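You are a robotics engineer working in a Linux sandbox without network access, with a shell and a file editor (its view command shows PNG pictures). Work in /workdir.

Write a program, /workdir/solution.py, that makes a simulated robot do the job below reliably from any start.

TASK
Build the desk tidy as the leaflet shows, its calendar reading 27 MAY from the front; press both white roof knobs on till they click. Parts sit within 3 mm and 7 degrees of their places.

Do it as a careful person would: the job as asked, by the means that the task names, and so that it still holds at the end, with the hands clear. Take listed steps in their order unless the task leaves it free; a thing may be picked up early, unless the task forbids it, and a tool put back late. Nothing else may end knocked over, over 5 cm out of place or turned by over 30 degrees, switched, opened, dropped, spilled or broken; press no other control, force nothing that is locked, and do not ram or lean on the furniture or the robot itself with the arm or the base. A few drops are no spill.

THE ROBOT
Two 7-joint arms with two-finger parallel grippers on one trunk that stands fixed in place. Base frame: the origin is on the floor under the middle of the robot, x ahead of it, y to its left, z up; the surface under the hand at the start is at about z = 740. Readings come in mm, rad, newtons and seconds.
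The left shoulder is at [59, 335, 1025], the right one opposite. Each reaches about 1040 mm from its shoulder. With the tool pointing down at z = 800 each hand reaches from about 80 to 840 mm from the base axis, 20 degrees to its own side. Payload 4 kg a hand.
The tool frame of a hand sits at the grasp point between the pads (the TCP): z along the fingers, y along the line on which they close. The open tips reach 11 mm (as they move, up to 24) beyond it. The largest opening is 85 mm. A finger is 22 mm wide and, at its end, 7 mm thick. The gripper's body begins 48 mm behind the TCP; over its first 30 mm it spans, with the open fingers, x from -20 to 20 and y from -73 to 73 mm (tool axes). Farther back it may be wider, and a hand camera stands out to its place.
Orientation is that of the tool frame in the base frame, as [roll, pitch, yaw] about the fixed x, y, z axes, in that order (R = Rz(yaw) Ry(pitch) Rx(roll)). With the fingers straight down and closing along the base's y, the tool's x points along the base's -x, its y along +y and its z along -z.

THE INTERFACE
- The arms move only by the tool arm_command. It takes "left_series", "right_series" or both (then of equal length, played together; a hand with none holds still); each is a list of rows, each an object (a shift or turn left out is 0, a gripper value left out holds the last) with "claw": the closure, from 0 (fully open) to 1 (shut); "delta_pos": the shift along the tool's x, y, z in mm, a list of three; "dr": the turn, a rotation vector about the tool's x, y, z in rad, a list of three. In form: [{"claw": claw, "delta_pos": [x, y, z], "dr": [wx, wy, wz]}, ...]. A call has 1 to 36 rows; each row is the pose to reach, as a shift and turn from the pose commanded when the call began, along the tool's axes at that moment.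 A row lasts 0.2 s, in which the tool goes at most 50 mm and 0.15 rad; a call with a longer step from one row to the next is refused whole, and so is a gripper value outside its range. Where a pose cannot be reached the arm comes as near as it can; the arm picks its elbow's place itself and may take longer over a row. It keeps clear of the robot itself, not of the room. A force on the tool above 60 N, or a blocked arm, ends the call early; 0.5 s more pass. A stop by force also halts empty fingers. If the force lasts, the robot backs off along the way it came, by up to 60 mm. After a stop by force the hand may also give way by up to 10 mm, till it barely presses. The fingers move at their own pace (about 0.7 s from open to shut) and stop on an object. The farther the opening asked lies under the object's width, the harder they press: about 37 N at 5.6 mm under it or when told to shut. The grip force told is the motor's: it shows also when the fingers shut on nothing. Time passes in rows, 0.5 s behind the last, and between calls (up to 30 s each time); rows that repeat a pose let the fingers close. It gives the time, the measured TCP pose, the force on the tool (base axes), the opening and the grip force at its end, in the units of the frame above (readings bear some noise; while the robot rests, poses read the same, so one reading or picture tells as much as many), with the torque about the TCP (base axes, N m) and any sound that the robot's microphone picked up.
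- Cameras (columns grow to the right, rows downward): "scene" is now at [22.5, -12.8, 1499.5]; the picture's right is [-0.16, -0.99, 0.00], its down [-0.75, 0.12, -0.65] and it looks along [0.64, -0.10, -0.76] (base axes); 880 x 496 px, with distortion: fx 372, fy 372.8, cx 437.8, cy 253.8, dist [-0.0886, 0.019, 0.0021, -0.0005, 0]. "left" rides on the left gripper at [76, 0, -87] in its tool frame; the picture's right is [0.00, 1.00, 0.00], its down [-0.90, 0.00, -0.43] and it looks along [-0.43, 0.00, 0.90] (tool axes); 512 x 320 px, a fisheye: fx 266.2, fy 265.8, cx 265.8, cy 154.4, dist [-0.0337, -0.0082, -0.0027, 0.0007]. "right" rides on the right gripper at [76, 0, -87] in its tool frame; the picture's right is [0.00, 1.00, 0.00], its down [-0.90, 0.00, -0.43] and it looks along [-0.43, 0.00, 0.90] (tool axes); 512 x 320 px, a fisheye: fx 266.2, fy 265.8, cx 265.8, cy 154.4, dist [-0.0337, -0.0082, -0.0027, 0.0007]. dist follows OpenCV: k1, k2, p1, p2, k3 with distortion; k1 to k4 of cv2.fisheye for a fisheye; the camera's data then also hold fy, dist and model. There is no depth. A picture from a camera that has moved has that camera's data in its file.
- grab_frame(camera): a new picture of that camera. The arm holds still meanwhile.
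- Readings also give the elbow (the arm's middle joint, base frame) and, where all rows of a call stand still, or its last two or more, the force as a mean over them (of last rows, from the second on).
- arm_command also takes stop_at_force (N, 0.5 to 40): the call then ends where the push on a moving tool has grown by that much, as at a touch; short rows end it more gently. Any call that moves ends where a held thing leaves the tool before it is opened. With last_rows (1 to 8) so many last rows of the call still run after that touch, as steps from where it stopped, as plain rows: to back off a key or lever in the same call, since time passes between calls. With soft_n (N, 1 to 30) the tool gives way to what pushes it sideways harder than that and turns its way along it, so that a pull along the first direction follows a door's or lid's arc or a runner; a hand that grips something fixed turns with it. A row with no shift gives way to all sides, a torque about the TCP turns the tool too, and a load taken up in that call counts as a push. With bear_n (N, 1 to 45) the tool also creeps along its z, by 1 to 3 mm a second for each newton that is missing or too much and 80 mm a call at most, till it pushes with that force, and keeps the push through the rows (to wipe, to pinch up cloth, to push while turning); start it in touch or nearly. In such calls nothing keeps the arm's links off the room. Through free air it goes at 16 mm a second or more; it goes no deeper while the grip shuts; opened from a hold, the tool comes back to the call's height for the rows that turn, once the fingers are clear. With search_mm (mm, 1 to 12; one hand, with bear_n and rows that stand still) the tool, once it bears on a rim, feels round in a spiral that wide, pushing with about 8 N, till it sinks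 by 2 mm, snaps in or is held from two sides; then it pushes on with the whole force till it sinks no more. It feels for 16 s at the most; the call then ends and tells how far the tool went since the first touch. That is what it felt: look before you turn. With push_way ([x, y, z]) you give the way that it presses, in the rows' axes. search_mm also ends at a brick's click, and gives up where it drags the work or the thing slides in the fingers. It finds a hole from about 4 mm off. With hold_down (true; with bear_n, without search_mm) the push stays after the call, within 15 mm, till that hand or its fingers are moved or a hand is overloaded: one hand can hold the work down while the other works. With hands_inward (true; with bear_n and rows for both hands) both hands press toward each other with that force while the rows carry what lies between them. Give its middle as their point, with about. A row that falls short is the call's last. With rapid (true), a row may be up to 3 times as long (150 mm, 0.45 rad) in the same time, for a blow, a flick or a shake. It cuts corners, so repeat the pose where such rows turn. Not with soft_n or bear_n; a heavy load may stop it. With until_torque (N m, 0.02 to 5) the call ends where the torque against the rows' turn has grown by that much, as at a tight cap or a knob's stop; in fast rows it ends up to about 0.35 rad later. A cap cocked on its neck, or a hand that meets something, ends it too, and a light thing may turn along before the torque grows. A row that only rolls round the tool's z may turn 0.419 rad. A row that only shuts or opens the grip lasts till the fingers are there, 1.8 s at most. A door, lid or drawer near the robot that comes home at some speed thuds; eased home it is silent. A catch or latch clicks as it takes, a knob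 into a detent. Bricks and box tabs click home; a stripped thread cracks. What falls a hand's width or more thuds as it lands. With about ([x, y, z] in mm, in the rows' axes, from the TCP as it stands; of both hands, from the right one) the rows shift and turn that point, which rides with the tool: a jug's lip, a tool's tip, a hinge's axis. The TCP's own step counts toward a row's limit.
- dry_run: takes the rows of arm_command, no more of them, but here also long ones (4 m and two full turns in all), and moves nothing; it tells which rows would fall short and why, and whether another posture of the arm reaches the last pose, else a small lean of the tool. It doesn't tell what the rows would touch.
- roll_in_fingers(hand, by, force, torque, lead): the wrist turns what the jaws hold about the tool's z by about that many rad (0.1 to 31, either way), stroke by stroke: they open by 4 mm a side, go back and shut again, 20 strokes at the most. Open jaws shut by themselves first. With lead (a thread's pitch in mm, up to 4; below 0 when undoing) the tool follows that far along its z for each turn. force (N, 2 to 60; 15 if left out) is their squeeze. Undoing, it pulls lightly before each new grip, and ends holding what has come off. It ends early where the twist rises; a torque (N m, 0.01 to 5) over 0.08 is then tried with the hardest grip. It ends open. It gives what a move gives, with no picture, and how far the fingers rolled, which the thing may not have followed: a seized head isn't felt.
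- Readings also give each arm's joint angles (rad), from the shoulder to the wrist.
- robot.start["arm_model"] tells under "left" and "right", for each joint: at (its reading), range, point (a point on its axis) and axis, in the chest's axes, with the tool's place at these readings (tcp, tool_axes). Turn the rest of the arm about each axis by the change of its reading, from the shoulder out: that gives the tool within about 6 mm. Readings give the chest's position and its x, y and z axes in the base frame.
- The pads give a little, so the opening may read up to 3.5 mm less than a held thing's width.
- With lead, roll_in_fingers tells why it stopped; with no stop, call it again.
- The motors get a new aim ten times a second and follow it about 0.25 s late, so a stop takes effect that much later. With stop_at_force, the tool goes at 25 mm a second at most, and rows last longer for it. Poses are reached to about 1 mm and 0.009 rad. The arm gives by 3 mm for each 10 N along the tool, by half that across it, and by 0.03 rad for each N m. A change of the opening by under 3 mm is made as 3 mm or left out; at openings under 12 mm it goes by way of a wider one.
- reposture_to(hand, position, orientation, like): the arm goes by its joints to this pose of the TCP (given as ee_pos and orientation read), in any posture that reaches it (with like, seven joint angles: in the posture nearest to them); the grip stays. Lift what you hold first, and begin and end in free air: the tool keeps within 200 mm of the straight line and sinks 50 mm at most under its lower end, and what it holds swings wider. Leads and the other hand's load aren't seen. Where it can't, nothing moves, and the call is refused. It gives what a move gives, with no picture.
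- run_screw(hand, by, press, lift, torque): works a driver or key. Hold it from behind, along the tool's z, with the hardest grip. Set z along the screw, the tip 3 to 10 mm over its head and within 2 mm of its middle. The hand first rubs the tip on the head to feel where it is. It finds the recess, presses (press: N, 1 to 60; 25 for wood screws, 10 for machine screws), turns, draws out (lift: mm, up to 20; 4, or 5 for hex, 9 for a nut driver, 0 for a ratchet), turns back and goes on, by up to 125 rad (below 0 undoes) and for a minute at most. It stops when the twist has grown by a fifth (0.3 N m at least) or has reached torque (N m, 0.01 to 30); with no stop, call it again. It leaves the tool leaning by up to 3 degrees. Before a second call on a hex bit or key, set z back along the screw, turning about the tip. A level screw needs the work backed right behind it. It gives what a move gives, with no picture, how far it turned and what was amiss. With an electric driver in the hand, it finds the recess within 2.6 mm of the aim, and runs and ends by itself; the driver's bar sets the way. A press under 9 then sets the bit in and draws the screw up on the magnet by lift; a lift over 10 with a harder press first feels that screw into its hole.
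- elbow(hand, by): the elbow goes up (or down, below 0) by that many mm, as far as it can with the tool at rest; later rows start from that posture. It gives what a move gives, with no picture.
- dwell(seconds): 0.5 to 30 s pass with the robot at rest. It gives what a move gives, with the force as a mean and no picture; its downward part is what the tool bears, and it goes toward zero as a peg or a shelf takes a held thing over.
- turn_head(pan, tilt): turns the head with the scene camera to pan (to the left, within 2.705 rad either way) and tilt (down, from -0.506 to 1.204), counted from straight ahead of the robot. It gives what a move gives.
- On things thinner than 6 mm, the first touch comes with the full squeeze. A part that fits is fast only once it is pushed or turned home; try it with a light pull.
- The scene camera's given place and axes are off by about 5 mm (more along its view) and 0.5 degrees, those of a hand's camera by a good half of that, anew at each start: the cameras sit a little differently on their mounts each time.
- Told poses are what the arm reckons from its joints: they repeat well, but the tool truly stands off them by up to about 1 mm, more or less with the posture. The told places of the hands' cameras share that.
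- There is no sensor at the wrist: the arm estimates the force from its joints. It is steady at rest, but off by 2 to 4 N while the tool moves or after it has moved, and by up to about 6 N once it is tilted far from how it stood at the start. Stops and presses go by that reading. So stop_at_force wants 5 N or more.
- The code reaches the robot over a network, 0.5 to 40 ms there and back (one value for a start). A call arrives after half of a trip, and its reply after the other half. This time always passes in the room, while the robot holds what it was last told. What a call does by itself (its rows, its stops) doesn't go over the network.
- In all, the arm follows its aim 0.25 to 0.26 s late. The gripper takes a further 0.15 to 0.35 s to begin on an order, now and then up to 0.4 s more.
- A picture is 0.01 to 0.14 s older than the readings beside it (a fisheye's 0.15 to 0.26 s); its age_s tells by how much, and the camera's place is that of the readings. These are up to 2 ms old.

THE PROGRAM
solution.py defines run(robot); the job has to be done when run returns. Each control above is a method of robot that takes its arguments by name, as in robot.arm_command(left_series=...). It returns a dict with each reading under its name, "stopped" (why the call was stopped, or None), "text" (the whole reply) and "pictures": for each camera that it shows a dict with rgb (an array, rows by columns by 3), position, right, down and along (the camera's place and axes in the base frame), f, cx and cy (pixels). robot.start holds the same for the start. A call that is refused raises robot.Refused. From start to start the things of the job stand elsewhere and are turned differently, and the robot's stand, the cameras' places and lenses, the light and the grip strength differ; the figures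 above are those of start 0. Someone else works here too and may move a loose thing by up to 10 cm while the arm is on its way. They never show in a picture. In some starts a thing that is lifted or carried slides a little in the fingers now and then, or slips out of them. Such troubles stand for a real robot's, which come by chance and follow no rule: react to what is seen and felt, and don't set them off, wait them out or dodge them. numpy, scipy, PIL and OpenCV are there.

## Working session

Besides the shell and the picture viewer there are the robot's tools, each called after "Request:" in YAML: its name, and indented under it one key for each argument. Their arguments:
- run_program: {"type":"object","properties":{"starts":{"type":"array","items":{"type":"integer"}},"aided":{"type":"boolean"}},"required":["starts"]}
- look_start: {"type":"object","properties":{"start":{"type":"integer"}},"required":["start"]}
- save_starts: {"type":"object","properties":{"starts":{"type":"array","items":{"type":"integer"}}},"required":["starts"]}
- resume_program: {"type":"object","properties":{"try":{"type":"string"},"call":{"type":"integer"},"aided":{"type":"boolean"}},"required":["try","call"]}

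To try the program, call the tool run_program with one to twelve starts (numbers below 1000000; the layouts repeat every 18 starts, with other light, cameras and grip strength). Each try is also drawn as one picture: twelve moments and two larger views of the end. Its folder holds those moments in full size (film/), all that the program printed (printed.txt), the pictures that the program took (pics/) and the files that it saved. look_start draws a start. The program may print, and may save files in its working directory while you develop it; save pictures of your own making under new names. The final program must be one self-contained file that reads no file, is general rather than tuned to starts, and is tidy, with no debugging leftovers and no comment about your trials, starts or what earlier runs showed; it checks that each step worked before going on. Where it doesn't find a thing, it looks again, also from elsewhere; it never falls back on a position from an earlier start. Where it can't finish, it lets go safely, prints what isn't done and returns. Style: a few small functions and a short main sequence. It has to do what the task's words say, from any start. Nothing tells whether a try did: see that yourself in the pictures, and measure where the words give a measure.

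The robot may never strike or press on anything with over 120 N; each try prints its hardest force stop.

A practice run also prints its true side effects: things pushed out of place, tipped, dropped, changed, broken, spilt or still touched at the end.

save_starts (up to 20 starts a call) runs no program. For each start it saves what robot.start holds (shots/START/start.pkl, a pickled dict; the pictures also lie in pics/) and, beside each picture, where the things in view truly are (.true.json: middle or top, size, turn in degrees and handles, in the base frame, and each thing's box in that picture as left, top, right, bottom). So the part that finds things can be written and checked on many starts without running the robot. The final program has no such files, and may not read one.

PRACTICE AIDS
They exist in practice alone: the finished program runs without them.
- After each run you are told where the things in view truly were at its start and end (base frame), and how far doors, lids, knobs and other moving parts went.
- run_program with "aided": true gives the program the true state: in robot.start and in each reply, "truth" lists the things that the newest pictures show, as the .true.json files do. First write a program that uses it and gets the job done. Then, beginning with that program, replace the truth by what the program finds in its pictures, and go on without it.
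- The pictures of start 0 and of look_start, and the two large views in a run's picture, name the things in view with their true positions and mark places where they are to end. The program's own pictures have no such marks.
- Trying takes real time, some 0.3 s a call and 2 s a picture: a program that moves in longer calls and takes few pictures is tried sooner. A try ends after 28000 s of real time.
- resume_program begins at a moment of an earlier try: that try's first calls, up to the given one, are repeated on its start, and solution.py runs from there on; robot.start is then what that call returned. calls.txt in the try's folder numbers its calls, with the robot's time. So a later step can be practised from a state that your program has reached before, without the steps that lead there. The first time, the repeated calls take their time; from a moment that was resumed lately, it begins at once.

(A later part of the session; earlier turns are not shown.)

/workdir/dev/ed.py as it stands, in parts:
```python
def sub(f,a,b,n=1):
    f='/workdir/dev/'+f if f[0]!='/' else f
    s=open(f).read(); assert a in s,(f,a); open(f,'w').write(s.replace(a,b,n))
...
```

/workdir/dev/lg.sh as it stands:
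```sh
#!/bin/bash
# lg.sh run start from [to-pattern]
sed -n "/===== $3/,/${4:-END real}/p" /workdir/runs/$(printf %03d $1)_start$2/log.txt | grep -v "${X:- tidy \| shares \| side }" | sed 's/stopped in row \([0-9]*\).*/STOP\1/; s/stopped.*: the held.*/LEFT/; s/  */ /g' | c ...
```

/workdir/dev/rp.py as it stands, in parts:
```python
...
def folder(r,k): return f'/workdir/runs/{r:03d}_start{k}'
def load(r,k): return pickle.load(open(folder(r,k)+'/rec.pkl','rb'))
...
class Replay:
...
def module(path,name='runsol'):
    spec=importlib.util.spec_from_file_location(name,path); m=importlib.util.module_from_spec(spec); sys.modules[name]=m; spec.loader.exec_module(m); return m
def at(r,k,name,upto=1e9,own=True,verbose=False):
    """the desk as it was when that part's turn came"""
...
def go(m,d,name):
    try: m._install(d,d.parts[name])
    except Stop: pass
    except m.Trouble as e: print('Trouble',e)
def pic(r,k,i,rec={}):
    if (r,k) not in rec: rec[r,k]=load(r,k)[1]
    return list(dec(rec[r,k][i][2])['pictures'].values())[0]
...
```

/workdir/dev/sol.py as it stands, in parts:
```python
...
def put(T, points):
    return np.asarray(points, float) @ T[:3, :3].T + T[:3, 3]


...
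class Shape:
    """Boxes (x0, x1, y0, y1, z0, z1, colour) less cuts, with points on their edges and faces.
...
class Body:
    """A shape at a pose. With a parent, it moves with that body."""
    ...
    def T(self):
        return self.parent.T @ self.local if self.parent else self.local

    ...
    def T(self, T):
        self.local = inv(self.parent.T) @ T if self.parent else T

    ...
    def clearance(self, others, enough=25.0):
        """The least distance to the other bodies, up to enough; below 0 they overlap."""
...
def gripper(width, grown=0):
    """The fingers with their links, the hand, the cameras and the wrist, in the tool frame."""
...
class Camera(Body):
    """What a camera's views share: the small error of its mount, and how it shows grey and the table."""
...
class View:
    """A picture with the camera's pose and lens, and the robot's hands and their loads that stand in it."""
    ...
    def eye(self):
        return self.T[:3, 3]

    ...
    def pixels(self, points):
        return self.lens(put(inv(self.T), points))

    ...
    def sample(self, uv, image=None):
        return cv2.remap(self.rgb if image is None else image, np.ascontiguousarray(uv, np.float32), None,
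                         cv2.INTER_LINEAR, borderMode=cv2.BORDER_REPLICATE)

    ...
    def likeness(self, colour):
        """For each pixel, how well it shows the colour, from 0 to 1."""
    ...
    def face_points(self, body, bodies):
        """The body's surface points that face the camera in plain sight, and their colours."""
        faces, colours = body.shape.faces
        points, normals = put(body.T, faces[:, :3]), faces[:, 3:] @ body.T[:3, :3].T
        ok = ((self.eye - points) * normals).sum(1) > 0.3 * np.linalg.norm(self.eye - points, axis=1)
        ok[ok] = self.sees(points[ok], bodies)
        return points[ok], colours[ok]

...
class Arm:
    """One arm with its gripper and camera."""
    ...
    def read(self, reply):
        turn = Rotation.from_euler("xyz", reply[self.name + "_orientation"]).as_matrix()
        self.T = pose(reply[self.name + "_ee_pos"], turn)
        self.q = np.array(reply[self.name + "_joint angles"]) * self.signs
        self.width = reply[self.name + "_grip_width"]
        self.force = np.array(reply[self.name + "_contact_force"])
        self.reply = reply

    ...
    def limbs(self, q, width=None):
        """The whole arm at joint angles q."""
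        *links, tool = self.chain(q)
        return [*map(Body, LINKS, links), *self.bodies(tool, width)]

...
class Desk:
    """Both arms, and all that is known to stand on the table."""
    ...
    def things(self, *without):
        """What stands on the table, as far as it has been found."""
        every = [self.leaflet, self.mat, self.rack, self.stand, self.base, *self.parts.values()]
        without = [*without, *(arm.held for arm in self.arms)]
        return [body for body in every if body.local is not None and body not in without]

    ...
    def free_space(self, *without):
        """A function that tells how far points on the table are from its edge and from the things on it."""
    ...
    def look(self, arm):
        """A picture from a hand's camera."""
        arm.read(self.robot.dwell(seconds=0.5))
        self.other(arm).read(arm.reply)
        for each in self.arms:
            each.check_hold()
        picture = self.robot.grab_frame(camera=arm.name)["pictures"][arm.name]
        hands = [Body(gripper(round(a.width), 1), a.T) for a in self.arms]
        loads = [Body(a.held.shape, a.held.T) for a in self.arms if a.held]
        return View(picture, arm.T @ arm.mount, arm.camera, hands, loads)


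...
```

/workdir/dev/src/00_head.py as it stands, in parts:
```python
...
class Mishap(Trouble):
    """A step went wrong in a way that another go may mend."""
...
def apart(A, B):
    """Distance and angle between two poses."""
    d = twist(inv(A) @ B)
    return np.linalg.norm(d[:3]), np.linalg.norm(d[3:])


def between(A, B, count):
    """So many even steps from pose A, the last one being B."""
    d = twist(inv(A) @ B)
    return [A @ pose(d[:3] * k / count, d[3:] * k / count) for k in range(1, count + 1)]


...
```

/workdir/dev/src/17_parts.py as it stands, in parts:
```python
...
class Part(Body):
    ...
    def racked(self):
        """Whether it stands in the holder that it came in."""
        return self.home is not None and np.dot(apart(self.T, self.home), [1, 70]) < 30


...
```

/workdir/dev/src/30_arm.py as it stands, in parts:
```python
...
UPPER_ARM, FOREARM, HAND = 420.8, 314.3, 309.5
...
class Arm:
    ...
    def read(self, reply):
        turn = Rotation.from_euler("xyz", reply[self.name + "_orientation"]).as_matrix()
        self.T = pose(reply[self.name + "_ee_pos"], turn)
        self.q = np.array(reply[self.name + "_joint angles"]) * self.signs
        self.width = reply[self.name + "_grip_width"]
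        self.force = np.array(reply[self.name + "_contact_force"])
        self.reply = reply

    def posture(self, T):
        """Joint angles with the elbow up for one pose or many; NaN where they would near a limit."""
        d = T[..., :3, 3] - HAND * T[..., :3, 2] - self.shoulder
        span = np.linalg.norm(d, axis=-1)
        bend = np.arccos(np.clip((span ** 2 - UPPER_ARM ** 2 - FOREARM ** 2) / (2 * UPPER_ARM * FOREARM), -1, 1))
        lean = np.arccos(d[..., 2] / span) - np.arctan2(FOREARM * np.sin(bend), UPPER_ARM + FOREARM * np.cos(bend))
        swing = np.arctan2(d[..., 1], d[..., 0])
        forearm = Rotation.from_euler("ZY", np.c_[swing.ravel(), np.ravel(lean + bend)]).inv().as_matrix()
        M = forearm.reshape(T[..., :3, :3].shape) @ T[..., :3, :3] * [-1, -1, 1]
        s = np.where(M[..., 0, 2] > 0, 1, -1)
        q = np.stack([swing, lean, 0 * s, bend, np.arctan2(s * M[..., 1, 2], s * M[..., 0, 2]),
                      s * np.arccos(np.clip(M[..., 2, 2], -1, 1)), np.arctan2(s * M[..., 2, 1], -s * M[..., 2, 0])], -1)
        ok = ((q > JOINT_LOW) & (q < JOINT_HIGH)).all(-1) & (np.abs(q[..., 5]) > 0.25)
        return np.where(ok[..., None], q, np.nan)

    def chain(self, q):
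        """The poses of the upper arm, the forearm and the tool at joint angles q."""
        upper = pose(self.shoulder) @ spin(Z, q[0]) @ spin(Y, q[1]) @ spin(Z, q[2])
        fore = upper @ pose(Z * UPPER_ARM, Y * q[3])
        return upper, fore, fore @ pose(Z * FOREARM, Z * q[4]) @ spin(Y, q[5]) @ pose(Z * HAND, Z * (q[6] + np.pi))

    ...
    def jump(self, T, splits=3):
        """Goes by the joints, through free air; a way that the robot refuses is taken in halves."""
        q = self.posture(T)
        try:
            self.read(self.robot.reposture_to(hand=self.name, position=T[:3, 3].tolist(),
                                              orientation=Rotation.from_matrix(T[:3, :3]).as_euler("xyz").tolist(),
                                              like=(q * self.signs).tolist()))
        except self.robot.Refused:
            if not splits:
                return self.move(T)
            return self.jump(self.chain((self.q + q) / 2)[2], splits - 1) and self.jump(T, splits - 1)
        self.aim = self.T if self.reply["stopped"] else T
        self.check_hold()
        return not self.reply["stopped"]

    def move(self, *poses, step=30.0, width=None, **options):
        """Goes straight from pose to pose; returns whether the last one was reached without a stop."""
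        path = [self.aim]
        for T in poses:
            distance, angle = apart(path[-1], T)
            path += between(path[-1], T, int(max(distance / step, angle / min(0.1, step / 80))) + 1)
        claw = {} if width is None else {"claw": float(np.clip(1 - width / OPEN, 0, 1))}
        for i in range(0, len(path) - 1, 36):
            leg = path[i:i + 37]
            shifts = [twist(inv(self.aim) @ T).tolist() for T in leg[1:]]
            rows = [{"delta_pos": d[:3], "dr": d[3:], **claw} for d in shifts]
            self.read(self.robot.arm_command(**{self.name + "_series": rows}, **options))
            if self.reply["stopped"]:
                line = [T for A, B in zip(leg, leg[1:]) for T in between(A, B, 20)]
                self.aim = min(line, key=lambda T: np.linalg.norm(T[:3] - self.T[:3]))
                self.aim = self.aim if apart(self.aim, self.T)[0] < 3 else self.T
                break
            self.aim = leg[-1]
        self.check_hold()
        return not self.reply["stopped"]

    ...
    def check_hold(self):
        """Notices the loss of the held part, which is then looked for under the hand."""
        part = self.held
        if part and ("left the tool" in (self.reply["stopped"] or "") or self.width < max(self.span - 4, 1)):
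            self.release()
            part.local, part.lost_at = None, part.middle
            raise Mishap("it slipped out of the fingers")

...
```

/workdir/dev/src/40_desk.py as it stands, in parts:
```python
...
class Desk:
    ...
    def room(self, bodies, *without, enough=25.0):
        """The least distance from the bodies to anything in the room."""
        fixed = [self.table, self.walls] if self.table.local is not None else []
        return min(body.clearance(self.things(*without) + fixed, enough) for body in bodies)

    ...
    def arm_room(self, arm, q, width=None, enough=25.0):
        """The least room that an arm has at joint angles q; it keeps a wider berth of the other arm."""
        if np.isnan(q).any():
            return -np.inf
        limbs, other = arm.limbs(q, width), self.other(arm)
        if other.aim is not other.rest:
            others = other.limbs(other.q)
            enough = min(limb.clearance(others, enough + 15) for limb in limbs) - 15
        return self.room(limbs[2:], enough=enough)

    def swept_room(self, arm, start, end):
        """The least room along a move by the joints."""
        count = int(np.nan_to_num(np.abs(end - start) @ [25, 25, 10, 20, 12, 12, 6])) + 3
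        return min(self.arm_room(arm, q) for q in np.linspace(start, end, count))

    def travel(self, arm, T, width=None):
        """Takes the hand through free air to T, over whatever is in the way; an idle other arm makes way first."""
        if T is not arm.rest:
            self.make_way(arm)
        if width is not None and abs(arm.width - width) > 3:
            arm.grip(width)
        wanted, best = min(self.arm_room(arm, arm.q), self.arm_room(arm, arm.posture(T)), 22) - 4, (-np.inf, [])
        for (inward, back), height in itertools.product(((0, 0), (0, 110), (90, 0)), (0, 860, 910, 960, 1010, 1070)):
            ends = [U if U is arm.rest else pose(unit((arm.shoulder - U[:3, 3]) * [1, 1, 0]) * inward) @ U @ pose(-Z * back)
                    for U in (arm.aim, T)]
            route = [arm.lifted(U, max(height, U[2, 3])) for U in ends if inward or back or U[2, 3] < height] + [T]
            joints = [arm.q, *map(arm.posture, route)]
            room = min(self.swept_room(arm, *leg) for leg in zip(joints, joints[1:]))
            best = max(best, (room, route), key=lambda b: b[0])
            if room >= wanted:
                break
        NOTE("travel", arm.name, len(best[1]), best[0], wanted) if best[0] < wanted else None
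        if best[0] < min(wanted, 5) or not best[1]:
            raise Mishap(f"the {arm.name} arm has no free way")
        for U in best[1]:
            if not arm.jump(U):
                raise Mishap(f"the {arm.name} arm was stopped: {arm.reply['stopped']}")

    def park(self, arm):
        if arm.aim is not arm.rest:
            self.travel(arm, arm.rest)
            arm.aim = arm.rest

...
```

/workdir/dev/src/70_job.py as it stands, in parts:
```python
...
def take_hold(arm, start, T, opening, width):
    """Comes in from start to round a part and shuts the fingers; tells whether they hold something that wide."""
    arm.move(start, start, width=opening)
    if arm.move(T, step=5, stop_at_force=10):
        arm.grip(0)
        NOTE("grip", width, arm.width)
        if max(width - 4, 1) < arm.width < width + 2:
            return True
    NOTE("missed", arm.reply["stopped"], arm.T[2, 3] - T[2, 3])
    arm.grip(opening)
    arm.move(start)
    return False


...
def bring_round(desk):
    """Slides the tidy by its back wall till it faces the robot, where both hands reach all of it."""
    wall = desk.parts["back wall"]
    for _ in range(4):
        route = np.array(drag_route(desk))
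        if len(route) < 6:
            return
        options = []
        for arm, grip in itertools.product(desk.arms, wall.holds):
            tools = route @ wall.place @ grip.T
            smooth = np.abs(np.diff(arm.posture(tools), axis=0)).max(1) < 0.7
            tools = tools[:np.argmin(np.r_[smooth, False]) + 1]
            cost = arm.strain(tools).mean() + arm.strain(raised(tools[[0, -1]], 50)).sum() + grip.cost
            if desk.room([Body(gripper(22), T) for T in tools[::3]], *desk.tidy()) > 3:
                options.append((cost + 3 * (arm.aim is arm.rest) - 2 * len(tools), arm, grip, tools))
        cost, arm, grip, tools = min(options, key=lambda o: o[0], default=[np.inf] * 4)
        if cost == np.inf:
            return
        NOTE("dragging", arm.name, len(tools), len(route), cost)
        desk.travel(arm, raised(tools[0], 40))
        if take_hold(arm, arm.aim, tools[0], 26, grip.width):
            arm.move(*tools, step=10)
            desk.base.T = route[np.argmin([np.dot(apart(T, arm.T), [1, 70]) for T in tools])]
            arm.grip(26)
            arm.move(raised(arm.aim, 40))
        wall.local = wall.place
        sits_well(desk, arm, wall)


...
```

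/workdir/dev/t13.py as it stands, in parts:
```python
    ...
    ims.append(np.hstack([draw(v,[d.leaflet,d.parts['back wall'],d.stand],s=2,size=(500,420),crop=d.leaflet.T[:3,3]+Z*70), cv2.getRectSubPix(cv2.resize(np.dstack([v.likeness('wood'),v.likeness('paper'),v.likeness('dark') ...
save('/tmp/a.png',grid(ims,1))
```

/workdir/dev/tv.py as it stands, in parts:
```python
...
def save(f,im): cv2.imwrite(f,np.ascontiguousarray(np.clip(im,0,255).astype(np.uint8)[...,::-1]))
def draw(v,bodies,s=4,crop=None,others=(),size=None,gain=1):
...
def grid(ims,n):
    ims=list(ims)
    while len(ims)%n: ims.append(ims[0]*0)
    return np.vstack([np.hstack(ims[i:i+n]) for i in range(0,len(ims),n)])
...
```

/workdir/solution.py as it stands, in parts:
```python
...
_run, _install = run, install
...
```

```bash
cd /workdir/dev; for k in 0 1 2 3 5 7 9 12; do grep -h REFUSED ../runs/014_start$k/log.txt | sed 's/^[0-9@]* //' | cut -c1-260 | sort | uniq -c | sort -rn | head -4 | sed "s/^/$k /"; done; python3 - <<'E'
from rp import *
import collections
c=collections.Counter()
for k in (0,1,2,3,5,7,9,12):
    for n,kw,rep in load(14,k)[1]:
        if not isinstance(rep,str):
            for key in rep:
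                if not key.startswith(('left_','right_')): c[key[:60]]+=1
print(c.most_common(22))
E
```

```text
0       2 REFUSED reposture_to it found no way there; nothing moved
1      12 REFUSED reposture_to it found no way there; nothing moved
9      28 REFUSED reposture_to it found no way there; nothing moved
[('stopped', 5625), ('text', 5625), ('truth', 5625), ('pictures', 5625), ('time_s', 4332), ('chest position', 4332), ('chest axes', 4332), ('head pan, tilt', 4332), ('taken', 1293), ("left joints allow a turn about the tool's z of", 1005), ("right joints allow a turn about the tool's z of", 802), ('left hand out of reach, approached as far as the arm can', 14), ('right hand out of reach, approached as far as the arm can', 6), ('stopped in row 6 (right hand)', 6), ('stopped in row 5 (right hand)', 6), ('heard', 3), ('stopped (right hand)', 2), ('stopped in row 4 (left hand)', 1), ('stopped in row 26 (left hand)', 1), ('stopped in row 18 (left hand)', 1), ('stopped in row 10 (right hand)', 1), ('stopped in row 29 (right hand)', 1)]
```

```bash
cd /workdir/dev; python3 - <<'E'
from rp import *
m=module('/workdir/dev/sol.py')
for k in (0,1,9):
    st,rec=load(14,k); last=None; seen=0
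    R=types.SimpleNamespace(start=st); A={h:m.Arm(R,h) for h in m.HANDS}
    for i,(n,kw,rep) in enumerate(rec):
        if isinstance(rep,str):
            if not isinstance(rec[i-1][2],str) and seen<4 and (i-(last or -99))>15:
                seen+=1; last=i
                a=A[kw['hand']]; o=A['left' if kw['hand']=='right' else 'right']; q=np.array(kw['like'])*a.signs
                cl=min(l.clearance(o.limbs(o.q),100) for qq in np.linspace(a.q,q,8) for l in a.limbs(qq))
                print(k,i,a.name,a.T[:3,3].round(),a.q.round(1),'->',np.round(kw['position']),q.round(1),'other',o.T[:3,3].round(),'clear %.0f'%cl)
        else:
            if 'left_ee_pos' in rep:
                for a in A.values(): a.read(rep)
            if any('out of reach' in x for x in rep) and (i-(last or -99))>15: last=i; print(k,i,'OUT',[ (x,rep[x]) for x in rep if 'out of reach' in x][0][1][:150])
E
```

```text
0 50 right [ 755.  -67. 1010.] [0.1 1.1 0.1 0.3 0.6 1.6 1.7] -> [ 565.  -54. 1010.] [ 0.8  0.5  0.   1.5 -0.8  1.  -1.5] other [ 210.  410. 1050.] clear 100
1 268 right [ 210. -410. 1070.] [-0.5 -0.3 -0.   2.  -0.   1.4 -0.5] -> [ 179.   12. 1070.] [ 1.8  0.1  0.   1.8 -0.6  1.4 -1.2] other [366.  90. 934.] clear 28
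1 292 right [ 209.   97. 1013.] [ 1.6  0.4  0.   1.7 -0.7  1.2 -1.2] -> [ 179.   12. 1070.] [ 1.8  0.1  0.   1.8 -0.6  1.4 -1.2] other [366.  91. 905.] clear 55
9 447 OUT row 3 (row 3: joint 7 at its end (1 is at the shoulder); short by 5.0 mm and 0.0 rad)
9 867 left [ 210.  411. 1049.] [ 0.5 -0.3  0.   2.1  0.   1.4  0.5] -> [ 209. -205.  790.] [-1.7  1.1  0.   1.3  0.8  1.3  0.8] other [ 210. -410. 1051.] clear -36
9 900 left [ 210.  410. 1050.] [ 0.5 -0.3  0.   2.1  0.   1.4  0.5] -> [ 210. -205.  791.] [-1.7  1.1  0.   1.2  0.8  1.3  0.8] other [ 210. -410. 1050.] clear -37
9 924 left [ 210.  410. 1050.] [ 0.5 -0.3  0.   2.1  0.   1.4  0.5] -> [ 209. -205.  790.] [-1.7  1.1  0.   1.3  0.8  1.3  0.8] other [ 210. -410. 1050.] clear -35
9 948 left [ 210.  410. 1050.] [ 0.5 -0.3  0.   2.1  0.   1.4  0.5] -> [ 209. -205.  790.] [-1.7  1.1  0.   1.3  0.8  1.3  0.8] other [ 210. -410. 1050.] clear -35
9 979 OUT row 2 (row 2: the arm would meet the other arm; short by 11.0 mm and 0.035 rad)
9 1003 OUT row 2 (row 2: the arm would meet the other arm; short by 13.0 mm and 0.035 rad)
9 1027 OUT row 2 (row 2: the arm would meet the other arm; short by 12.0 mm and 0.035 rad)
```

```bash
cd /workdir/dev; python3 - <<'E'
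from rp import *
import glob,re
for f in sorted(glob.glob('/workdir/runs/01[1-4]_start*/rec.pkl')):
    r,k=map(int,re.findall(r'(\d+)_start(\d+)',f)[0]); rec=load(r,k)[1]; g=None; n_g=0
    for i,(n,kw,rep) in enumerate(rec):
        if isinstance(rep,str): continue
        for h in('left','right'):
            rows=kw.get(h+'_series')
            if rows and rows[-1].get('claw')==1 and rep[h+'_grip_width']>3: g=(i,rep['time_s'],np.round(rep[h+'_ee_pos'])); n_g+=1
        if 'left the tool' in (rep.get('stopped') or ''):
            h=kw.get('hand') or [x[:-7] for x in kw if x.endswith('_series')][0]
            print(r,k,i,n,'grip#',n_g,'dt %.1f'%(rep['time_s']-g[1]),'from',g[2],'at',np.round(rep[h+'_ee_pos']),rep.get('heard'),len(rec))
E
```

```text
12 0 48 arm_command grip# 1 dt 2.1 from [784. -57. 831.] at [783. -57. 867.] None 186
13 0 48 arm_command grip# 1 dt 2.1 from [784. -57. 832.] at [784. -57. 867.] None 126
13 8 455 reposture_to grip# 11 dt 4.7 from [ 618. -228.  790.] at [518. -46. 885.] None 512
13 8 510 reposture_to grip# 13 dt 5.1 from [555.  -6. 769.] at [559.  -4. 949.] thud 512
14 0 183 arm_command grip# 5 dt 2.3 from [716. 380. 829.] at [715. 380. 913.] None 236
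14 12 99 arm_command grip# 3 dt 2.4 from [684. 310. 840.] at [684. 310. 932.] None 185
14 9 768 reposture_to grip# 18 dt 5.7 from [444. 208. 766.] at [466. 192. 920.] thud 1176
14 9 849 reposture_to grip# 20 dt 12.4 from [ 688. -226.  772.] at [ 405. -327. 1044.] thud 1176
14 9 1174 reposture_to grip# 24 dt 100.9 from [ 333. -304.  918.] at [ 305. -386. 1065.] thud 1176
```

```bash
cd /workdir/dev; cat > /tmp/d1.py <<'E'
import sys; sys.path.insert(0,'/workdir/dev')
from rp import *
ims=[]
for r,k,a in ((13,0,48),(13,8,455),(14,12,99)):
    rec=load(r,k)[1]
    idx=[i for i in range(a,len(rec)) if rec[i][0]=='grab_frame' and rec[i][1]['camera']!='scene'][:4]
    print(r,k,idx,[ (i,rec[i][1]['camera']) for i in range(a,len(rec)) if rec[i][0]=='grab_frame'][:12])
    for i in idx[:1]+idx[2:]:
        im=np.ascontiguousarray(pic(r,k,i)['rgb'][...,::-1]); cv2.putText(im,f'{r}_{k} {i}',(5,15),0,.5,(0,0,255),1); ims.append(im)
cv2.imwrite('/tmp/a.png',np.vstack([np.hstack(ims[i:i+3]) for i in range(0,len(ims),3)]))
E
rm -f /tmp/a.png; python3 /tmp/d1.py
```

```text
13 0 [52, 55, 58, 61] [(52, 'right'), (55, 'right'), (58, 'right'), (61, 'right'), (64, 'right'), (67, 'right'), (70, 'right'), (73, 'right'), (76, 'right'), (79, 'right'), (82, 'right'), (85, 'right')]
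13 8 [460, 463, 466, 469] [(460, 'right'), (463, 'right'), (466, 'right'), (469, 'right'), (472, 'right'), (475, 'right'), (478, 'right'), (481, 'right'), (489, 'right'), (492, 'right'), (495, 'right'), (498, 'right')]
14 12 [103, 106, 112, 115] [(103, 'left'), (106, 'left'), (109, 'scene'), (112, 'left'), (115, 'left'), (119, 'right'), (122, 'right'), (125, 'right'), (128, 'right'), (131, 'right'), (134, 'right'), (137, 'right')]
```

View /tmp/a.png

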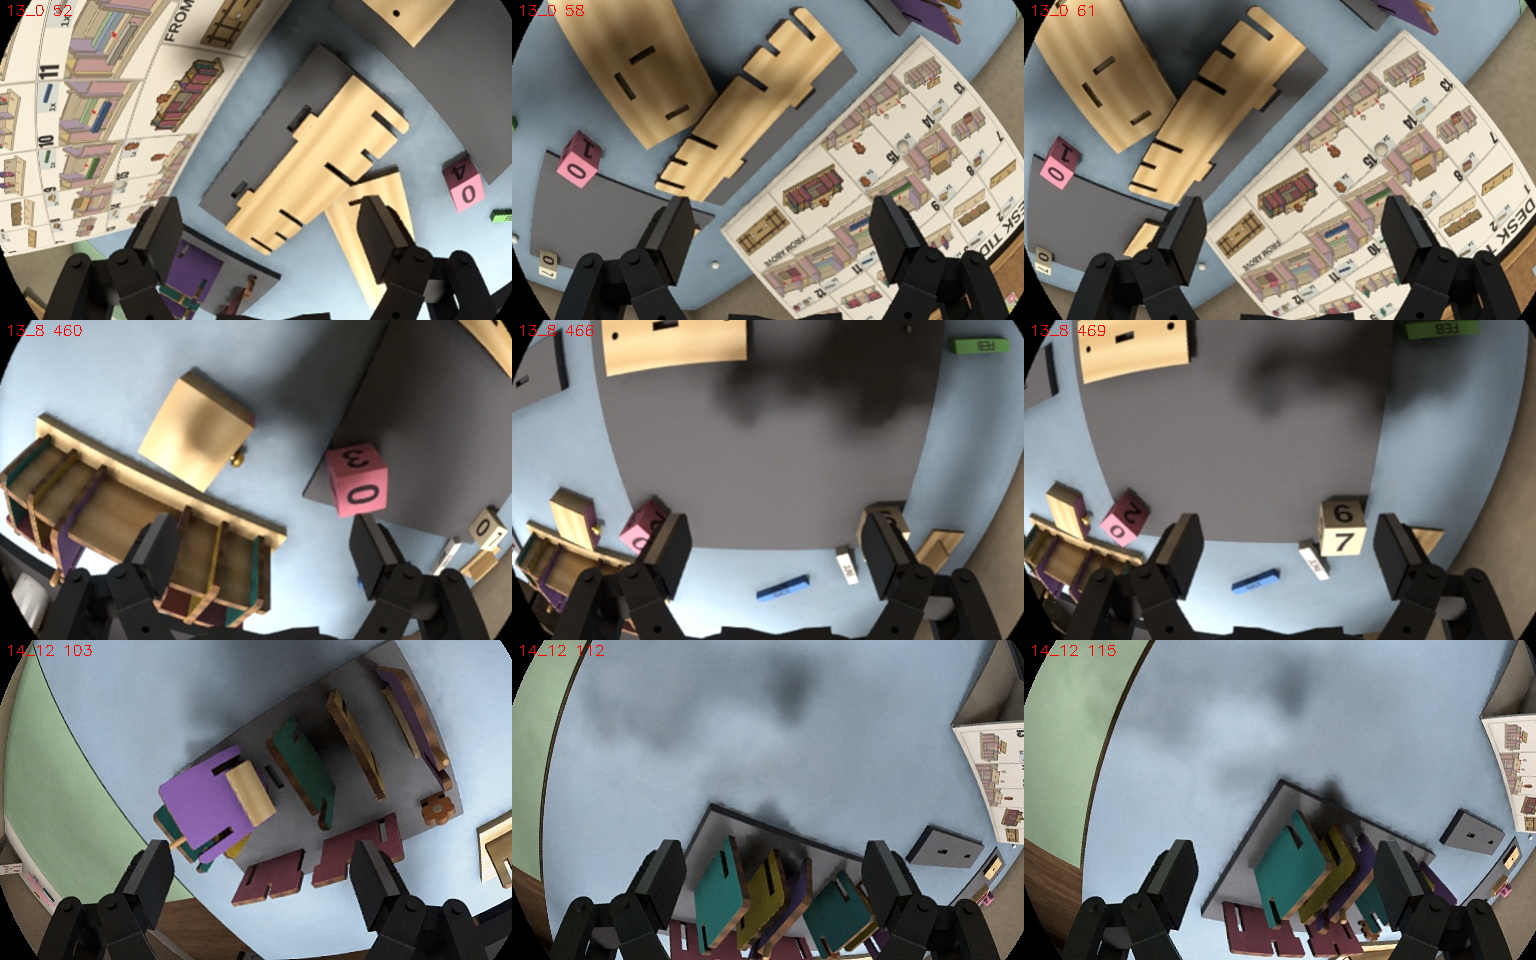

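```bash
cd /workdir/dev; X=zzz ./lg.sh 14 7 drawer "===== shelf" | head -12; cat > /tmp/d2.py <<'E'
import sys; sys.path.insert(0,'/workdir/dev')
from rp import *
def grab(r,k,name,upto,own=True):
    m,R,d=at(r,k,name,own=own); V=[]
    lk=m.Desk.look
    def look(s,a):
        v=lk(s,a); v.i=R.i-1; v.raw=pic(r,k,v.i)['rgb']; V.append(v); return v
    m.Desk.look=look; R.upto=upto if upto>R.i else R.i+upto; go(m,d,name); return m,d,V
if __name__=='__main__':
    from tv import draw,grid,save
    ims=[]
    for k,name in ((7,'drawer'),(1,'white bar'),(2,'right front panel')):
        m,d,V=grab(14,k,name,11); p=d.parts[name]
        if p.local is None: p.local=pickle.load(open(folder(14,k)+'/states.pkl','rb'))[0][name][1]['parts'][name][0]
        print(k,[v.i for v in V])
        for v in V[:3]: ims.append(draw(v,[p],3,size=(420,330),gain=1.2))
        while len(ims)%3: ims.append(ims[0]*0)
    save('/tmp/a.png',grid(ims,3))
E
rm -f /tmp/a.png; python3 /tmp/d2.py
```

```text
413@640 ===== drawer
420@650 shares [array([0.55, 0.58]), array([0.36, 0.45]), array([0.46, 0.35])]
420@650 settle drawer 0.55 0.56 3
420@650 plan drawer right slack 0.00 w 63 final True tilts [18. 15.]
423@655 shares [array([0.32, 0.53, 0.59])]
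423@655 settle drawer 0.32 0.53 1
423@655 MISHAP it is no longer where it was
429@660 shares [array([0.69, 0.78]), array([0.95, 0.95]), array([0.49, 0.5 ])]
429@660 settle drawer 0.95 0.64 3
429@660 plan drawer right slack 0.00 w 63 final True tilts [15. 15.]
432@664 shares [array([0.87, 0.95, 0.9 ])]
432@664 settle drawer 0.87 0.57 1
drawer: it is no longer where it was; trying again
7 [416, 419, 422]
1 [677, 680, 683]
2 [292, 295, 298]
```

View /tmp/a.png

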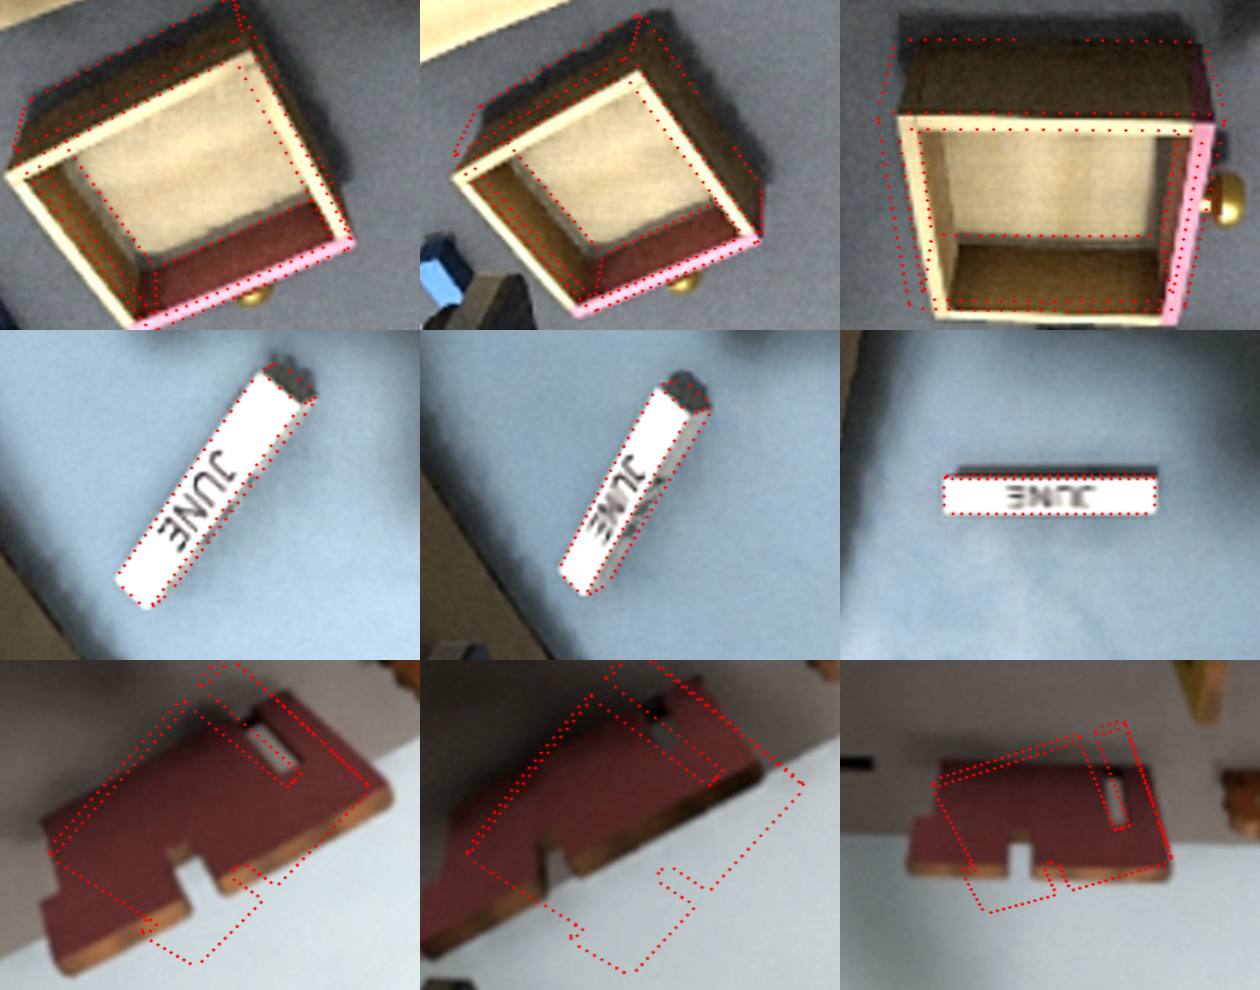

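```bash
cd /workdir/dev; cat > collect.py <<'E'
# replays a run and stores, for each well fitted view, the poses of everything
import sys; sys.path.insert(0,'/workdir/dev')
from rp import *
r,k=int(sys.argv[1]),int(sys.argv[2])
m=module(folder(r,k)+'/solution.py'); R=Replay(r,k,1e9); m.NOTE=lambda *w:None
out=[]; lk=m.Desk.look; st=m.settle; ex=m.examine; fl=m.find_loose; cur=[]
def look(s,a):
    v=lk(s,a); v.i=R.i-1; cur.append(v); return v
m.Desk.look=look
def snap(d,views,kind,names):
    B={n:getattr(d,n).T for n in 'table leaflet mat rack stand base'.split()}; B.update({n:p.T for n,p in d.parts.items() if p.local is not None})
    out.append(dict(kind=kind,names=names,bodies=B,placed=[n for n,p in d.parts.items() if p.placed],views=[dict(i=v.i,T=v.T,grey=v.camera.grey,bright=v.camera.bright,hands=[(h.T,h.shape.boxes[1,2]*2) for h in v.hands]) for v in views]))
def settle(d,views,part,g):
    ok=st(d,views,part,g); snap(d,views,'settle' if ok else 'unsettled',[part.name]); return ok
def examine(d,arm,parts):
    cur.clear(); s=ex(d,arm,parts); snap(d,list(cur),'examine',[p.name for p in d.parts.values() if p.placed]); return s
m.settle=settle; m.examine=examine
try: m._run(R)
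except Stop: pass
pickle.dump(out,open(f'/tmp/col_{r}_{k}.pkl','wb')); print(k,len(out),R.i)
E
(for k in 3 1 5 0; do OMP_NUM_THREADS=1 python3 collect.py 14 $k; done > /tmp/col_a.txt 2>&1 &) ; (for k in 9 7 2 12; do OMP_NUM_THREADS=1 python3 collect.py 14 $k; done > /tmp/col_b.txt 2>&1 &); sleep 240; cat /tmp/col_a.txt /tmp/col_b.txt
```

```text
Traceback (most recent call last):
  File "/workdir/dev/collect.py", line 18, in <module>
    try: m._run(R)
         ~~~~~~^^^
  File "/workdir/runs/014_start3/solution.py", line 1835, in run
    build(desk)
    ~~~~~^^^^^^
  File "/workdir/runs/014_start3/solution.py", line 1811, in build
    install(desk, part)
    ~~~~~~~^^^^^^^^^^^^
  File "/workdir/runs/014_start3/solution.py", line 1885, in install
    _L["states"][part.name] = len(_L["rec"]), _state(desk)
                                  ~~^^^^^^^
KeyError: 'rec'
Traceback (most recent call last):
  File "/workdir/dev/collect.py", line 18, in <module>
    try: m._run(R)
         ~~~~~~^^^
  File "/workdir/runs/014_start1/solution.py", line 1835, in run
    build(desk)
    ~~~~~^^^^^^
  File "/workdir/runs/014_start1/solution.py", line 1811, in build
    install(desk, part)
    ~~~~~~~^^^^^^^^^^^^
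  File "/workdir/runs/014_start1/solution.py", line 1885, in install
    _L["states"][part.name] = len(_L["rec"]), _state(desk)
                                  ~~^^^^^^^
KeyError: 'rec'
Traceback (most recent call last):
  File "/workdir/dev/collect.py", line 18, in <module>
    try: m._run(R)
         ~~~~~~^^^
  File "/workdir/runs/014_start5/solution.py", line 1835, in run
    build(desk)
    ~~~~~^^^^^^
  File "/workdir/runs/014_start5/solution.py", line 1811, in build
    install(desk, part)
    ~~~~~~~^^^^^^^^^^^^
  File "/workdir/runs/014_start5/solution.py", line 1885, in install
    _L["states"][part.name] = len(_L["rec"]), _state(desk)
                                  ~~^^^^^^^
KeyError: 'rec'
Traceback (most recent call last):
  File "/workdir/dev/collect.py", line 18, in <module>
    try: m._run(R)
         ~~~~~~^^^
  File "/workdir/runs/014_start0/solution.py", line 1835, in run
    build(desk)
    ~~~~~^^^^^^
  File "/workdir/runs/014_start0/solution.py", line 1811, in build
    install(desk, part)
    ~~~~~~~^^^^^^^^^^^^
  File "/workdir/runs/014_start0/solution.py", line 1885, in install
    _L["states"][part.name] = len(_L["rec"]), _state(desk)
                                  ~~^^^^^^^
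KeyError: 'rec'
Traceback (most recent call last):
  File "/workdir/dev/collect.py", line 18, in <module>
    try: m._run(R)
         ~~~~~~^^^
  File "/workdir/runs/014_start9/solution.py", line 1835, in run
    build(desk)
    ~~~~~^^^^^^
  File "/workdir/runs/014_start9/solution.py", line 1811, in build
    install(desk, part)
    ~~~~~~~^^^^^^^^^^^^
  File "/workdir/runs/014_start9/solution.py", line 1885, in install
    _L["states"][part.name] = len(_L["rec"]), _state(desk)
                                  ~~^^^^^^^
KeyError: 'rec'
Traceback (most recent call last):
  File "/workdir/dev/collect.py", line 18, in <module>
    try: m._run(R)
         ~~~~~~^^^
  File "/workdir/runs/014_start7/solution.py", line 1835, in run
    build(desk)
    ~~~~~^^^^^^
  File "/workdir/runs/014_start7/solution.py", line 1811, in build
    install(desk, part)
    ~~~~~~~^^^^^^^^^^^^
  File "/workdir/runs/014_start7/solution.py", line 1885, in install
    _L["states"][part.name] = len(_L["rec"]), _state(desk)
                                  ~~^^^^^^^
KeyError: 'rec'
Traceback (most recent call last):
  File "/workdir/dev/collect.py", line 18, in <module>
    try: m._run(R)
         ~~~~~~^^^
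  File "/workdir/runs/014_start2/solution.py", line 1835, in run
    build(desk)
    ~~~~~^^^^^^
  File "/workdir/runs/014_start2/solution.py", line 1811, in build
    install(desk, part)
    ~~~~~~~^^^^^^^^^^^^
  File "/workdir/runs/014_start2/solution.py", line 1885, in install
    _L["states"][part.name] = len(_L["rec"]), _state(desk)
                                  ~~^^^^^^^
KeyError: 'rec'
Traceback (most recent call last):
  File "/workdir/dev/collect.py", line 18, in <module>
    try: m._run(R)
         ~~~~~~^^^
  File "/workdir/runs/014_start12/solution.py", line 1835, in run
    build(desk)
    ~~~~~^^^^^^
  File "/workdir/runs/014_start12/solution.py", line 1811, in build
    install(desk, part)
    ~~~~~~~^^^^^^^^^^^^
  File "/workdir/runs/014_start12/solution.py", line 1885, in install
    _L["states"][part.name] = len(_L["rec"]), _state(desk)
                                  ~~^^^^^^^
KeyError: 'rec'
```

```bash
cd /workdir/dev; sed -i 's/^m.settle=settle; /m.install=m._install; m.settle=settle; /; s/^except Stop: pass/except (Stop,AssertionError) as e: print(repr(e))/' collect.py
(for k in 3 1 5 0; do OMP_NUM_THREADS=1 python3 collect.py 14 $k; done > /tmp/col_a.txt 2>&1 &) ; (for k in 9 7 2 12; do OMP_NUM_THREADS=1 python3 collect.py 14 $k; done > /tmp/col_b.txt 2>&1 &); sleep 45; tail -n 3 /tmp/col_a.txt /tmp/col_b.txt; cp -r src src_014
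```

```text
==> /tmp/col_a.txt <==

==> /tmp/col_b.txt <==
```

```bash
cd /workdir/dev; python3 - <<'E'
from rp import *
m=module('/workdir/dev/sol.py')
mast=m.Body(m.Shape([(-200,30,-90,90,700,1650,None)]),np.eye(4)); ok=[];bad=[]
for k in (1,3,9):
    st,rec=load(14,k); R=types.SimpleNamespace(start=st); A={h:m.Arm(R,h) for h in m.HANDS}
    for i,(n,kw,rep) in enumerate(rec):
        if n=='reposture_to':
            a=A[kw['hand']]; q=np.array(kw['like'])*a.signs; L=a.limbs(q)
            c=[round(l.clearance([mast],200)) for l in L[:3]]
            (bad if isinstance(rep,str) else ok).append((min(c[1:]),c,k,i,np.round(kw['position']).tolist(),np.round(m.put(L[2].T,[0,0,-310])).tolist()))
for x in sorted(ok)[:8]: print('ok',x)
for x in sorted(bad)[:12:2]: print('bad',x)
E
tail -n 3 /tmp/col_a.txt /tmp/col_b.txt
```

```text
ok (-84, [65, -67, -84], 1, 293, [192.0, 57.0, 1045.0], [8.0, 56.0, 1294.0])
ok (-63, [144, -55, -63], 1, 552, [215.0, -59.0, 991.0], [31.0, -60.0, 1240.0])
ok (-63, [165, -55, -63], 1, 569, [215.0, -59.0, 1010.0], [31.0, -60.0, 1259.0])
ok (-51, [171, -41, -51], 1, 332, [227.0, -62.0, 1011.0], [43.0, -62.0, 1260.0])
ok (-50, [25, -50, -43], 1, 276, [209.0, 97.0, 1012.0], [25.0, 97.0, 1261.0])
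ok (-18, [69, -9, -18], 1, 553, [260.0, 19.0, 991.0], [76.0, 18.0, 1240.0])
ok (-18, [164, -18, -2], 1, 331, [179.0, -138.0, 1011.0], [-5.0, -138.0, 1260.0])
ok (-18, [164, -18, -2], 1, 348, [179.0, -138.0, 1011.0], [-5.0, -138.0, 1260.0])
bad (-85, [79, -71, -85], 1, 296, [189.0, 46.0, 1052.0], [3.0, 46.0, 1300.0])
bad (-83, [114, -83, -78], 1, 270, [179.0, 12.0, 1070.0], [-5.0, 12.0, 1319.0])
bad (-83, [114, -83, -78], 1, 274, [179.0, 12.0, 1070.0], [-5.0, 12.0, 1319.0])
bad (-83, [114, -83, -78], 1, 294, [179.0, 12.0, 1070.0], [-5.0, 12.0, 1319.0])
bad (-83, [114, -83, -78], 1, 303, [179.0, 12.0, 1070.0], [-5.0, 12.0, 1319.0])
bad (-81, [86, -77, -81], 1, 295, [186.0, 35.0, 1058.0], [0.0, 34.0, 1307.0])
==> /tmp/col_a.txt <==

==> /tmp/col_b.txt <==
```

```bash
cd /workdir/dev; cat ed.py; python3 - <<'E'
from ed import *
f='30_arm.py'
sub(f,'''        self.reply = reply
''','''        self.stop, self.reply = reply.get("stopped"), reply
''')
sub(f,'''        """Joint angles with the elbow up for one pose or many; NaN where they would near a limit."""
        d = T[..., :3, 3] - HAND * T[..., :3, 2] - self.shoulder
''','''        """Joint angles with the elbow up for one pose or many; NaN where they would near a limit or the head."""
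        wrist = T[..., :3, 3] - HAND * T[..., :3, 2]
        d = wrist - self.shoulder
''')
sub(f,'''& (np.abs(q[..., 5]) > 0.25)
''','''& (np.abs(q[..., 5]) > 0.25)
        ok &= np.hypot(wrist[..., 0] + 60, wrist[..., 1]) > 140
''')
between(f,'''            if not splits:
                return self.move(T)''','''    def move(''','''            if not splits:
                raise Mishap(f"the {self.name} arm finds no way") from None
            self.jump(self.chain((self.q + q) / 2)[2], splits - 1)
            return self.jump(T, splits - 1)
        self.aim = self.T if self.stop else T
        self.check_hold()
        if self.stop:
            raise Mishap(f"the {self.name} arm was stopped")

''')
sub(f,'''            if self.reply["stopped"]:
                line''','''            if "out of reach" in self.reply["text"] and misfit(self.T, leg[-1]) > 4:
                self.stop = self.stop or "out of reach"
            if self.stop:
                line''')
sub(f,'''        self.check_hold()
        return not self.reply["stopped"]

    def feel''','''        self.check_hold()
        return not self.stop

    def feel''')
sub(f,'''(self.reply["stopped"] or "")''','''(self.stop or "")''')
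sub('00_head.py','''def between(A, B, count):''','''def misfit(A, B):
    """About how far the ends of a part move from one pose to another."""
    return np.dot(apart(A, B), [1, 70])


def between(A, B, count):''')
f='40_desk.py'
between(f,'''        limbs, other = arm.limbs(q, width), self.other(arm)''','''    def swept_room''','''        limbs, others = arm.limbs(q, width), self.other(arm).limbs(self.other(arm).q)
        enough = min(limb.clearance(others, 1.6 * enough) for limb in limbs) / 1.6
        return self.room(limbs[2:], enough=enough)

    def crowds(self, arm, T):
        """Whether an arm with its tool at T comes near the other one at its rest."""
        other = self.other(arm)
        others = other.limbs(other.posture(other.rest))[:3]
        return min(limb.clearance(others, 40) for limb in arm.limbs(np.nan_to_num(arm.posture(T)))) < 40

''')
sub(f,'''        if best[0] < min(wanted, 5) or not best[1]:''','''        if best[0] < min(wanted, 3) or not best[1]:''')
sub(f,'''            if not arm.jump(U):
                raise Mishap(f"the {arm.name} arm was stopped: {arm.reply['stopped']}")
''','''            arm.jump(U)
''')
sub('17_parts.py','''np.dot(apart(self.T, self.home), [1, 70]) < 30''','''misfit(self.T, self.home) < 30''')
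E
sed -i 's/arm.reply\["stopped"\]/arm.stop/g; s/np.dot(apart(\(arm.T, over(mouth + 14)\)), \[1, 70\])/misfit(\1)/; s/np.dot(apart(T, arm.T), \[1, 70\])/misfit(T, arm.T)/' src/70_job.py; grep -n "apart(" src/*.py; tail -n 4 /tmp/col_a.txt /tmp/col_b.txt
```

```text
def sub(f,a,b,n=1):
    f='/workdir/dev/'+f if f[0]!='/' else f
    s=open(f).read(); assert a in s,(f,a); open(f,'w').write(s.replace(a,b,n))
def between(f,a,b,new):
    f='/workdir/dev/'+f
    s=open(f).read(); i=s.index(a); j=s.index(b,i) if b else len(s); open(f,'w').write(s[:i]+new+s[j:])
src/00_head.py:74:def apart(A, B):
src/17_parts.py:91:        return self.home is not None and np.dot(apart(self.T, self.home), [1, 70]) < 30
src/30_arm.py:99:            distance, angle = apart(path[-1], T)
src/30_arm.py:110:                self.aim = self.aim if apart(self.aim, self.T)[0] < 3 else self.T
==> /tmp/col_a.txt <==

==> /tmp/col_b.txt <==Traceback (most recent call last):
  File "<stdin>", line 3, in <module>
  File "/workdir/dev/ed.py", line 3, in sub
    s=open(f).read(); assert a in s,(f,a); open(f,'w').write(s.replace(a,b,n))
      ~~~~^^^
FileNotFoundError: [Errno 2] No such file or directory: '/workdir/dev/30_arm.py'
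```

```bash
cd /workdir/dev; cat > ed.py <<'E'
def P(f): return f if f[0]=='/' else '/workdir/dev/'+('src/' if f[0].isdigit() else '')+f
def sub(f,a,b,n=1):
    s=open(P(f)).read()
    if a not in s: return print('NOT FOUND',f,a[:70])
    open(P(f),'w').write(s.replace(a,b,n))
def between(f,a,b,new):
    s=open(P(f)).read()
    if a not in s or (b and b not in s[s.index(a):]): return print('NOT FOUND',f,a[:70])
    i=s.index(a); j=s.index(b,i) if b else len(s); open(P(f),'w').write(s[:i]+new+s[j:])
E
python3 - <<'E'
from ed import *
f='30_arm.py'
sub(f,'''        self.reply = reply
''','''        self.stop, self.reply = reply.get("stopped"), reply
''')
sub(f,'''near a limit."""
        d = T[..., :3, 3] - HAND * T[..., :3, 2] - self.shoulder
''','''near a limit or the head."""
        wrist = T[..., :3, 3] - HAND * T[..., :3, 2]
        d = wrist - self.shoulder
''')
sub(f,'''& (np.abs(q[..., 5]) > 0.25)
''','''& (np.abs(q[..., 5]) > 0.25)
        ok &= np.hypot(wrist[..., 0] + 60, wrist[..., 1]) > 140
''')
between(f,'''                return self.move(T)''','''    def move(''','''                raise Mishap(f"the {self.name} arm finds no way") from None
            self.jump(self.chain((self.q + q) / 2)[2], splits - 1)
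            return self.jump(T, splits - 1)
        self.aim = self.T if self.stop else T
        self.check_hold()
        if self.stop:
            raise Mishap(f"the {self.name} arm was stopped")

''')
sub(f,'''            if self.reply["stopped"]:
''','''            if "out of reach" in self.reply["text"] and misfit(self.T, leg[-1]) > 4:
                self.stop = self.stop or "out of reach"
            if self.stop:
''')
sub(f,'self.reply["stopped"]','self.stop',9)
sub('00_head.py','''def between(A, B, count):''','''def misfit(A, B):
    """About how far the ends of a part move from one pose to another."""
    return np.dot(apart(A, B), [1, 70])


def between(A, B, count):''')
f='40_desk.py'
between(f,'''        limbs, other = arm.limbs(q, width)''','''    def swept_room''','''        limbs, others = arm.limbs(q, width), self.other(arm).limbs(self.other(arm).q)
        enough = min(limb.clearance(others, 1.6 * enough) for limb in limbs) / 1.6
        return self.room(limbs[2:], enough=enough)

    def crowds(self, arm, T):
        """Whether an arm with its tool at T comes near the other one at its rest."""
        other = self.other(arm)
        others = other.limbs(other.posture(other.rest))[:3]
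        return min(limb.clearance(others, 40) for limb in arm.limbs(np.nan_to_num(arm.posture(T)))) < 40

''')
sub(f,'min(wanted, 5)','min(wanted, 3)')
between(f,'            if not arm.jump(U):','\n    def park','            arm.jump(U)\n')
sub('17_parts.py','np.dot(apart(self.T, self.home), [1, 70]) < 30','misfit(self.T, self.home) < 30')
E
sleep 100; tail -n 4 /tmp/col_a.txt /tmp/col_b.txt
```

```text
==> /tmp/col_a.txt <==

==> /tmp/col_b.txt <==
```

```bash
sleep 120; tail -n 4 /tmp/col_a.txt /tmp/col_b.txt; ps aux | grep collect | head -3
```

```text
==> /tmp/col_a.txt <==
left knob: the tidy is no longer where it was; trying again
Stopped: the left knob is not to be found
Not done: left knob, right knob, flower
3 84 1381

==> /tmp/col_b.txt <==
drawer: it is no longer where it was; trying again
Stopped: there is no way to grip the green bar
Not done: green bar, blue bar, white bar, pink cube, cream cube, roof, left knob, right knob, flower
7 37 531
agent     5908  0.0  0.0   4320  2660 ?        S    00:15   0:00 grep collect
```

```bash
cd /workdir/dev; cat > ds.py <<'E'
import sys; sys.path.insert(0,'/workdir/dev')
from rp import *
import sol
from sol import *
def snaps(r,k): return pickle.load(open(f'/tmp/col_{r}_{k}.pkl','rb'))
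def scene(r,k,s):
    d=Desk(types.SimpleNamespace(start=start(r,k)))
    for n,T in s['bodies'].items(): (d.parts[n] if n in d.parts else getattr(d,n)).local=T
    for n in s['placed']: p=d.parts[n]; T=p.T; p.placed=True; p.parent=d.base; p.T=T
    return d,[view(r,k,v) for v in s['views']]
def start(r,k,c={}):
    if (r,k) not in c: c[r,k]=load(r,k)[0]
    return c[r,k]
def view(r,k,v):
    c=Camera(); c.grey,c.bright=v['grey'],v['bright']; p=pic(r,k,v['i'])
    V=View(p,v['T'],c,[Body(gripper(round(abs(w)),1),T) for T,w in v['hands']]); V.raw=p['rgb']; V.i=v['i']; return V
E
cat > /tmp/h2.py <<'E'
import sys; sys.path.insert(0,'/workdir/dev')
from ds import *
import collections
S=collections.defaultdict(list); rng=np.random.default_rng(0)
for k in map(int,sys.argv[1:]):
    done=set()
    for s in snaps(14,k):
        if s['kind']=='unsettled': continue
        s=dict(s,views=[v for v in s['views'] if v['i'] not in done]); done|={v['i'] for v in s['views']}
        d,vs=scene(14,k,s); al=d.things()
        for v in vs:
            for b in [d.parts[n] for n in s['names']]+[d.table,d.mat,d.rack,d.leaflet,d.base]:
                P,C=v.face_points(b,al)
                if b is d.table: ok=d.free_space()(P)>15; P,C=P[ok],C[ok]
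                for c in set(C):
                    p=P[C==c]; p=p[rng.permutation(len(p))[:25]]; L=v.sample(v.pixels(p)[None],v.logs)[0]
                    S[c].append(np.c_[L[:,[0,2]]-L[:,[1]]-v.camera.grey,L.mean(1)-v.camera.bright,np.exp(L.max(1))-4,np.full(len(p),k),v.sample(v.pixels(p)[None],v.likeness(c))[0]])
pickle.dump({c:np.vstack(x) for c,x in S.items()},open('/tmp/h2.pkl','wb'))
E
sleep 150; tail -qn 1 /tmp/col_a.txt /tmp/col_b.txt; ls /tmp/col_14*
```

```text
5 40 604
12 11 185
/tmp/col_14_1.pkl
/tmp/col_14_12.pkl
/tmp/col_14_2.pkl
/tmp/col_14_3.pkl
/tmp/col_14_5.pkl
/tmp/col_14_7.pkl
/tmp/col_14_9.pkl
```

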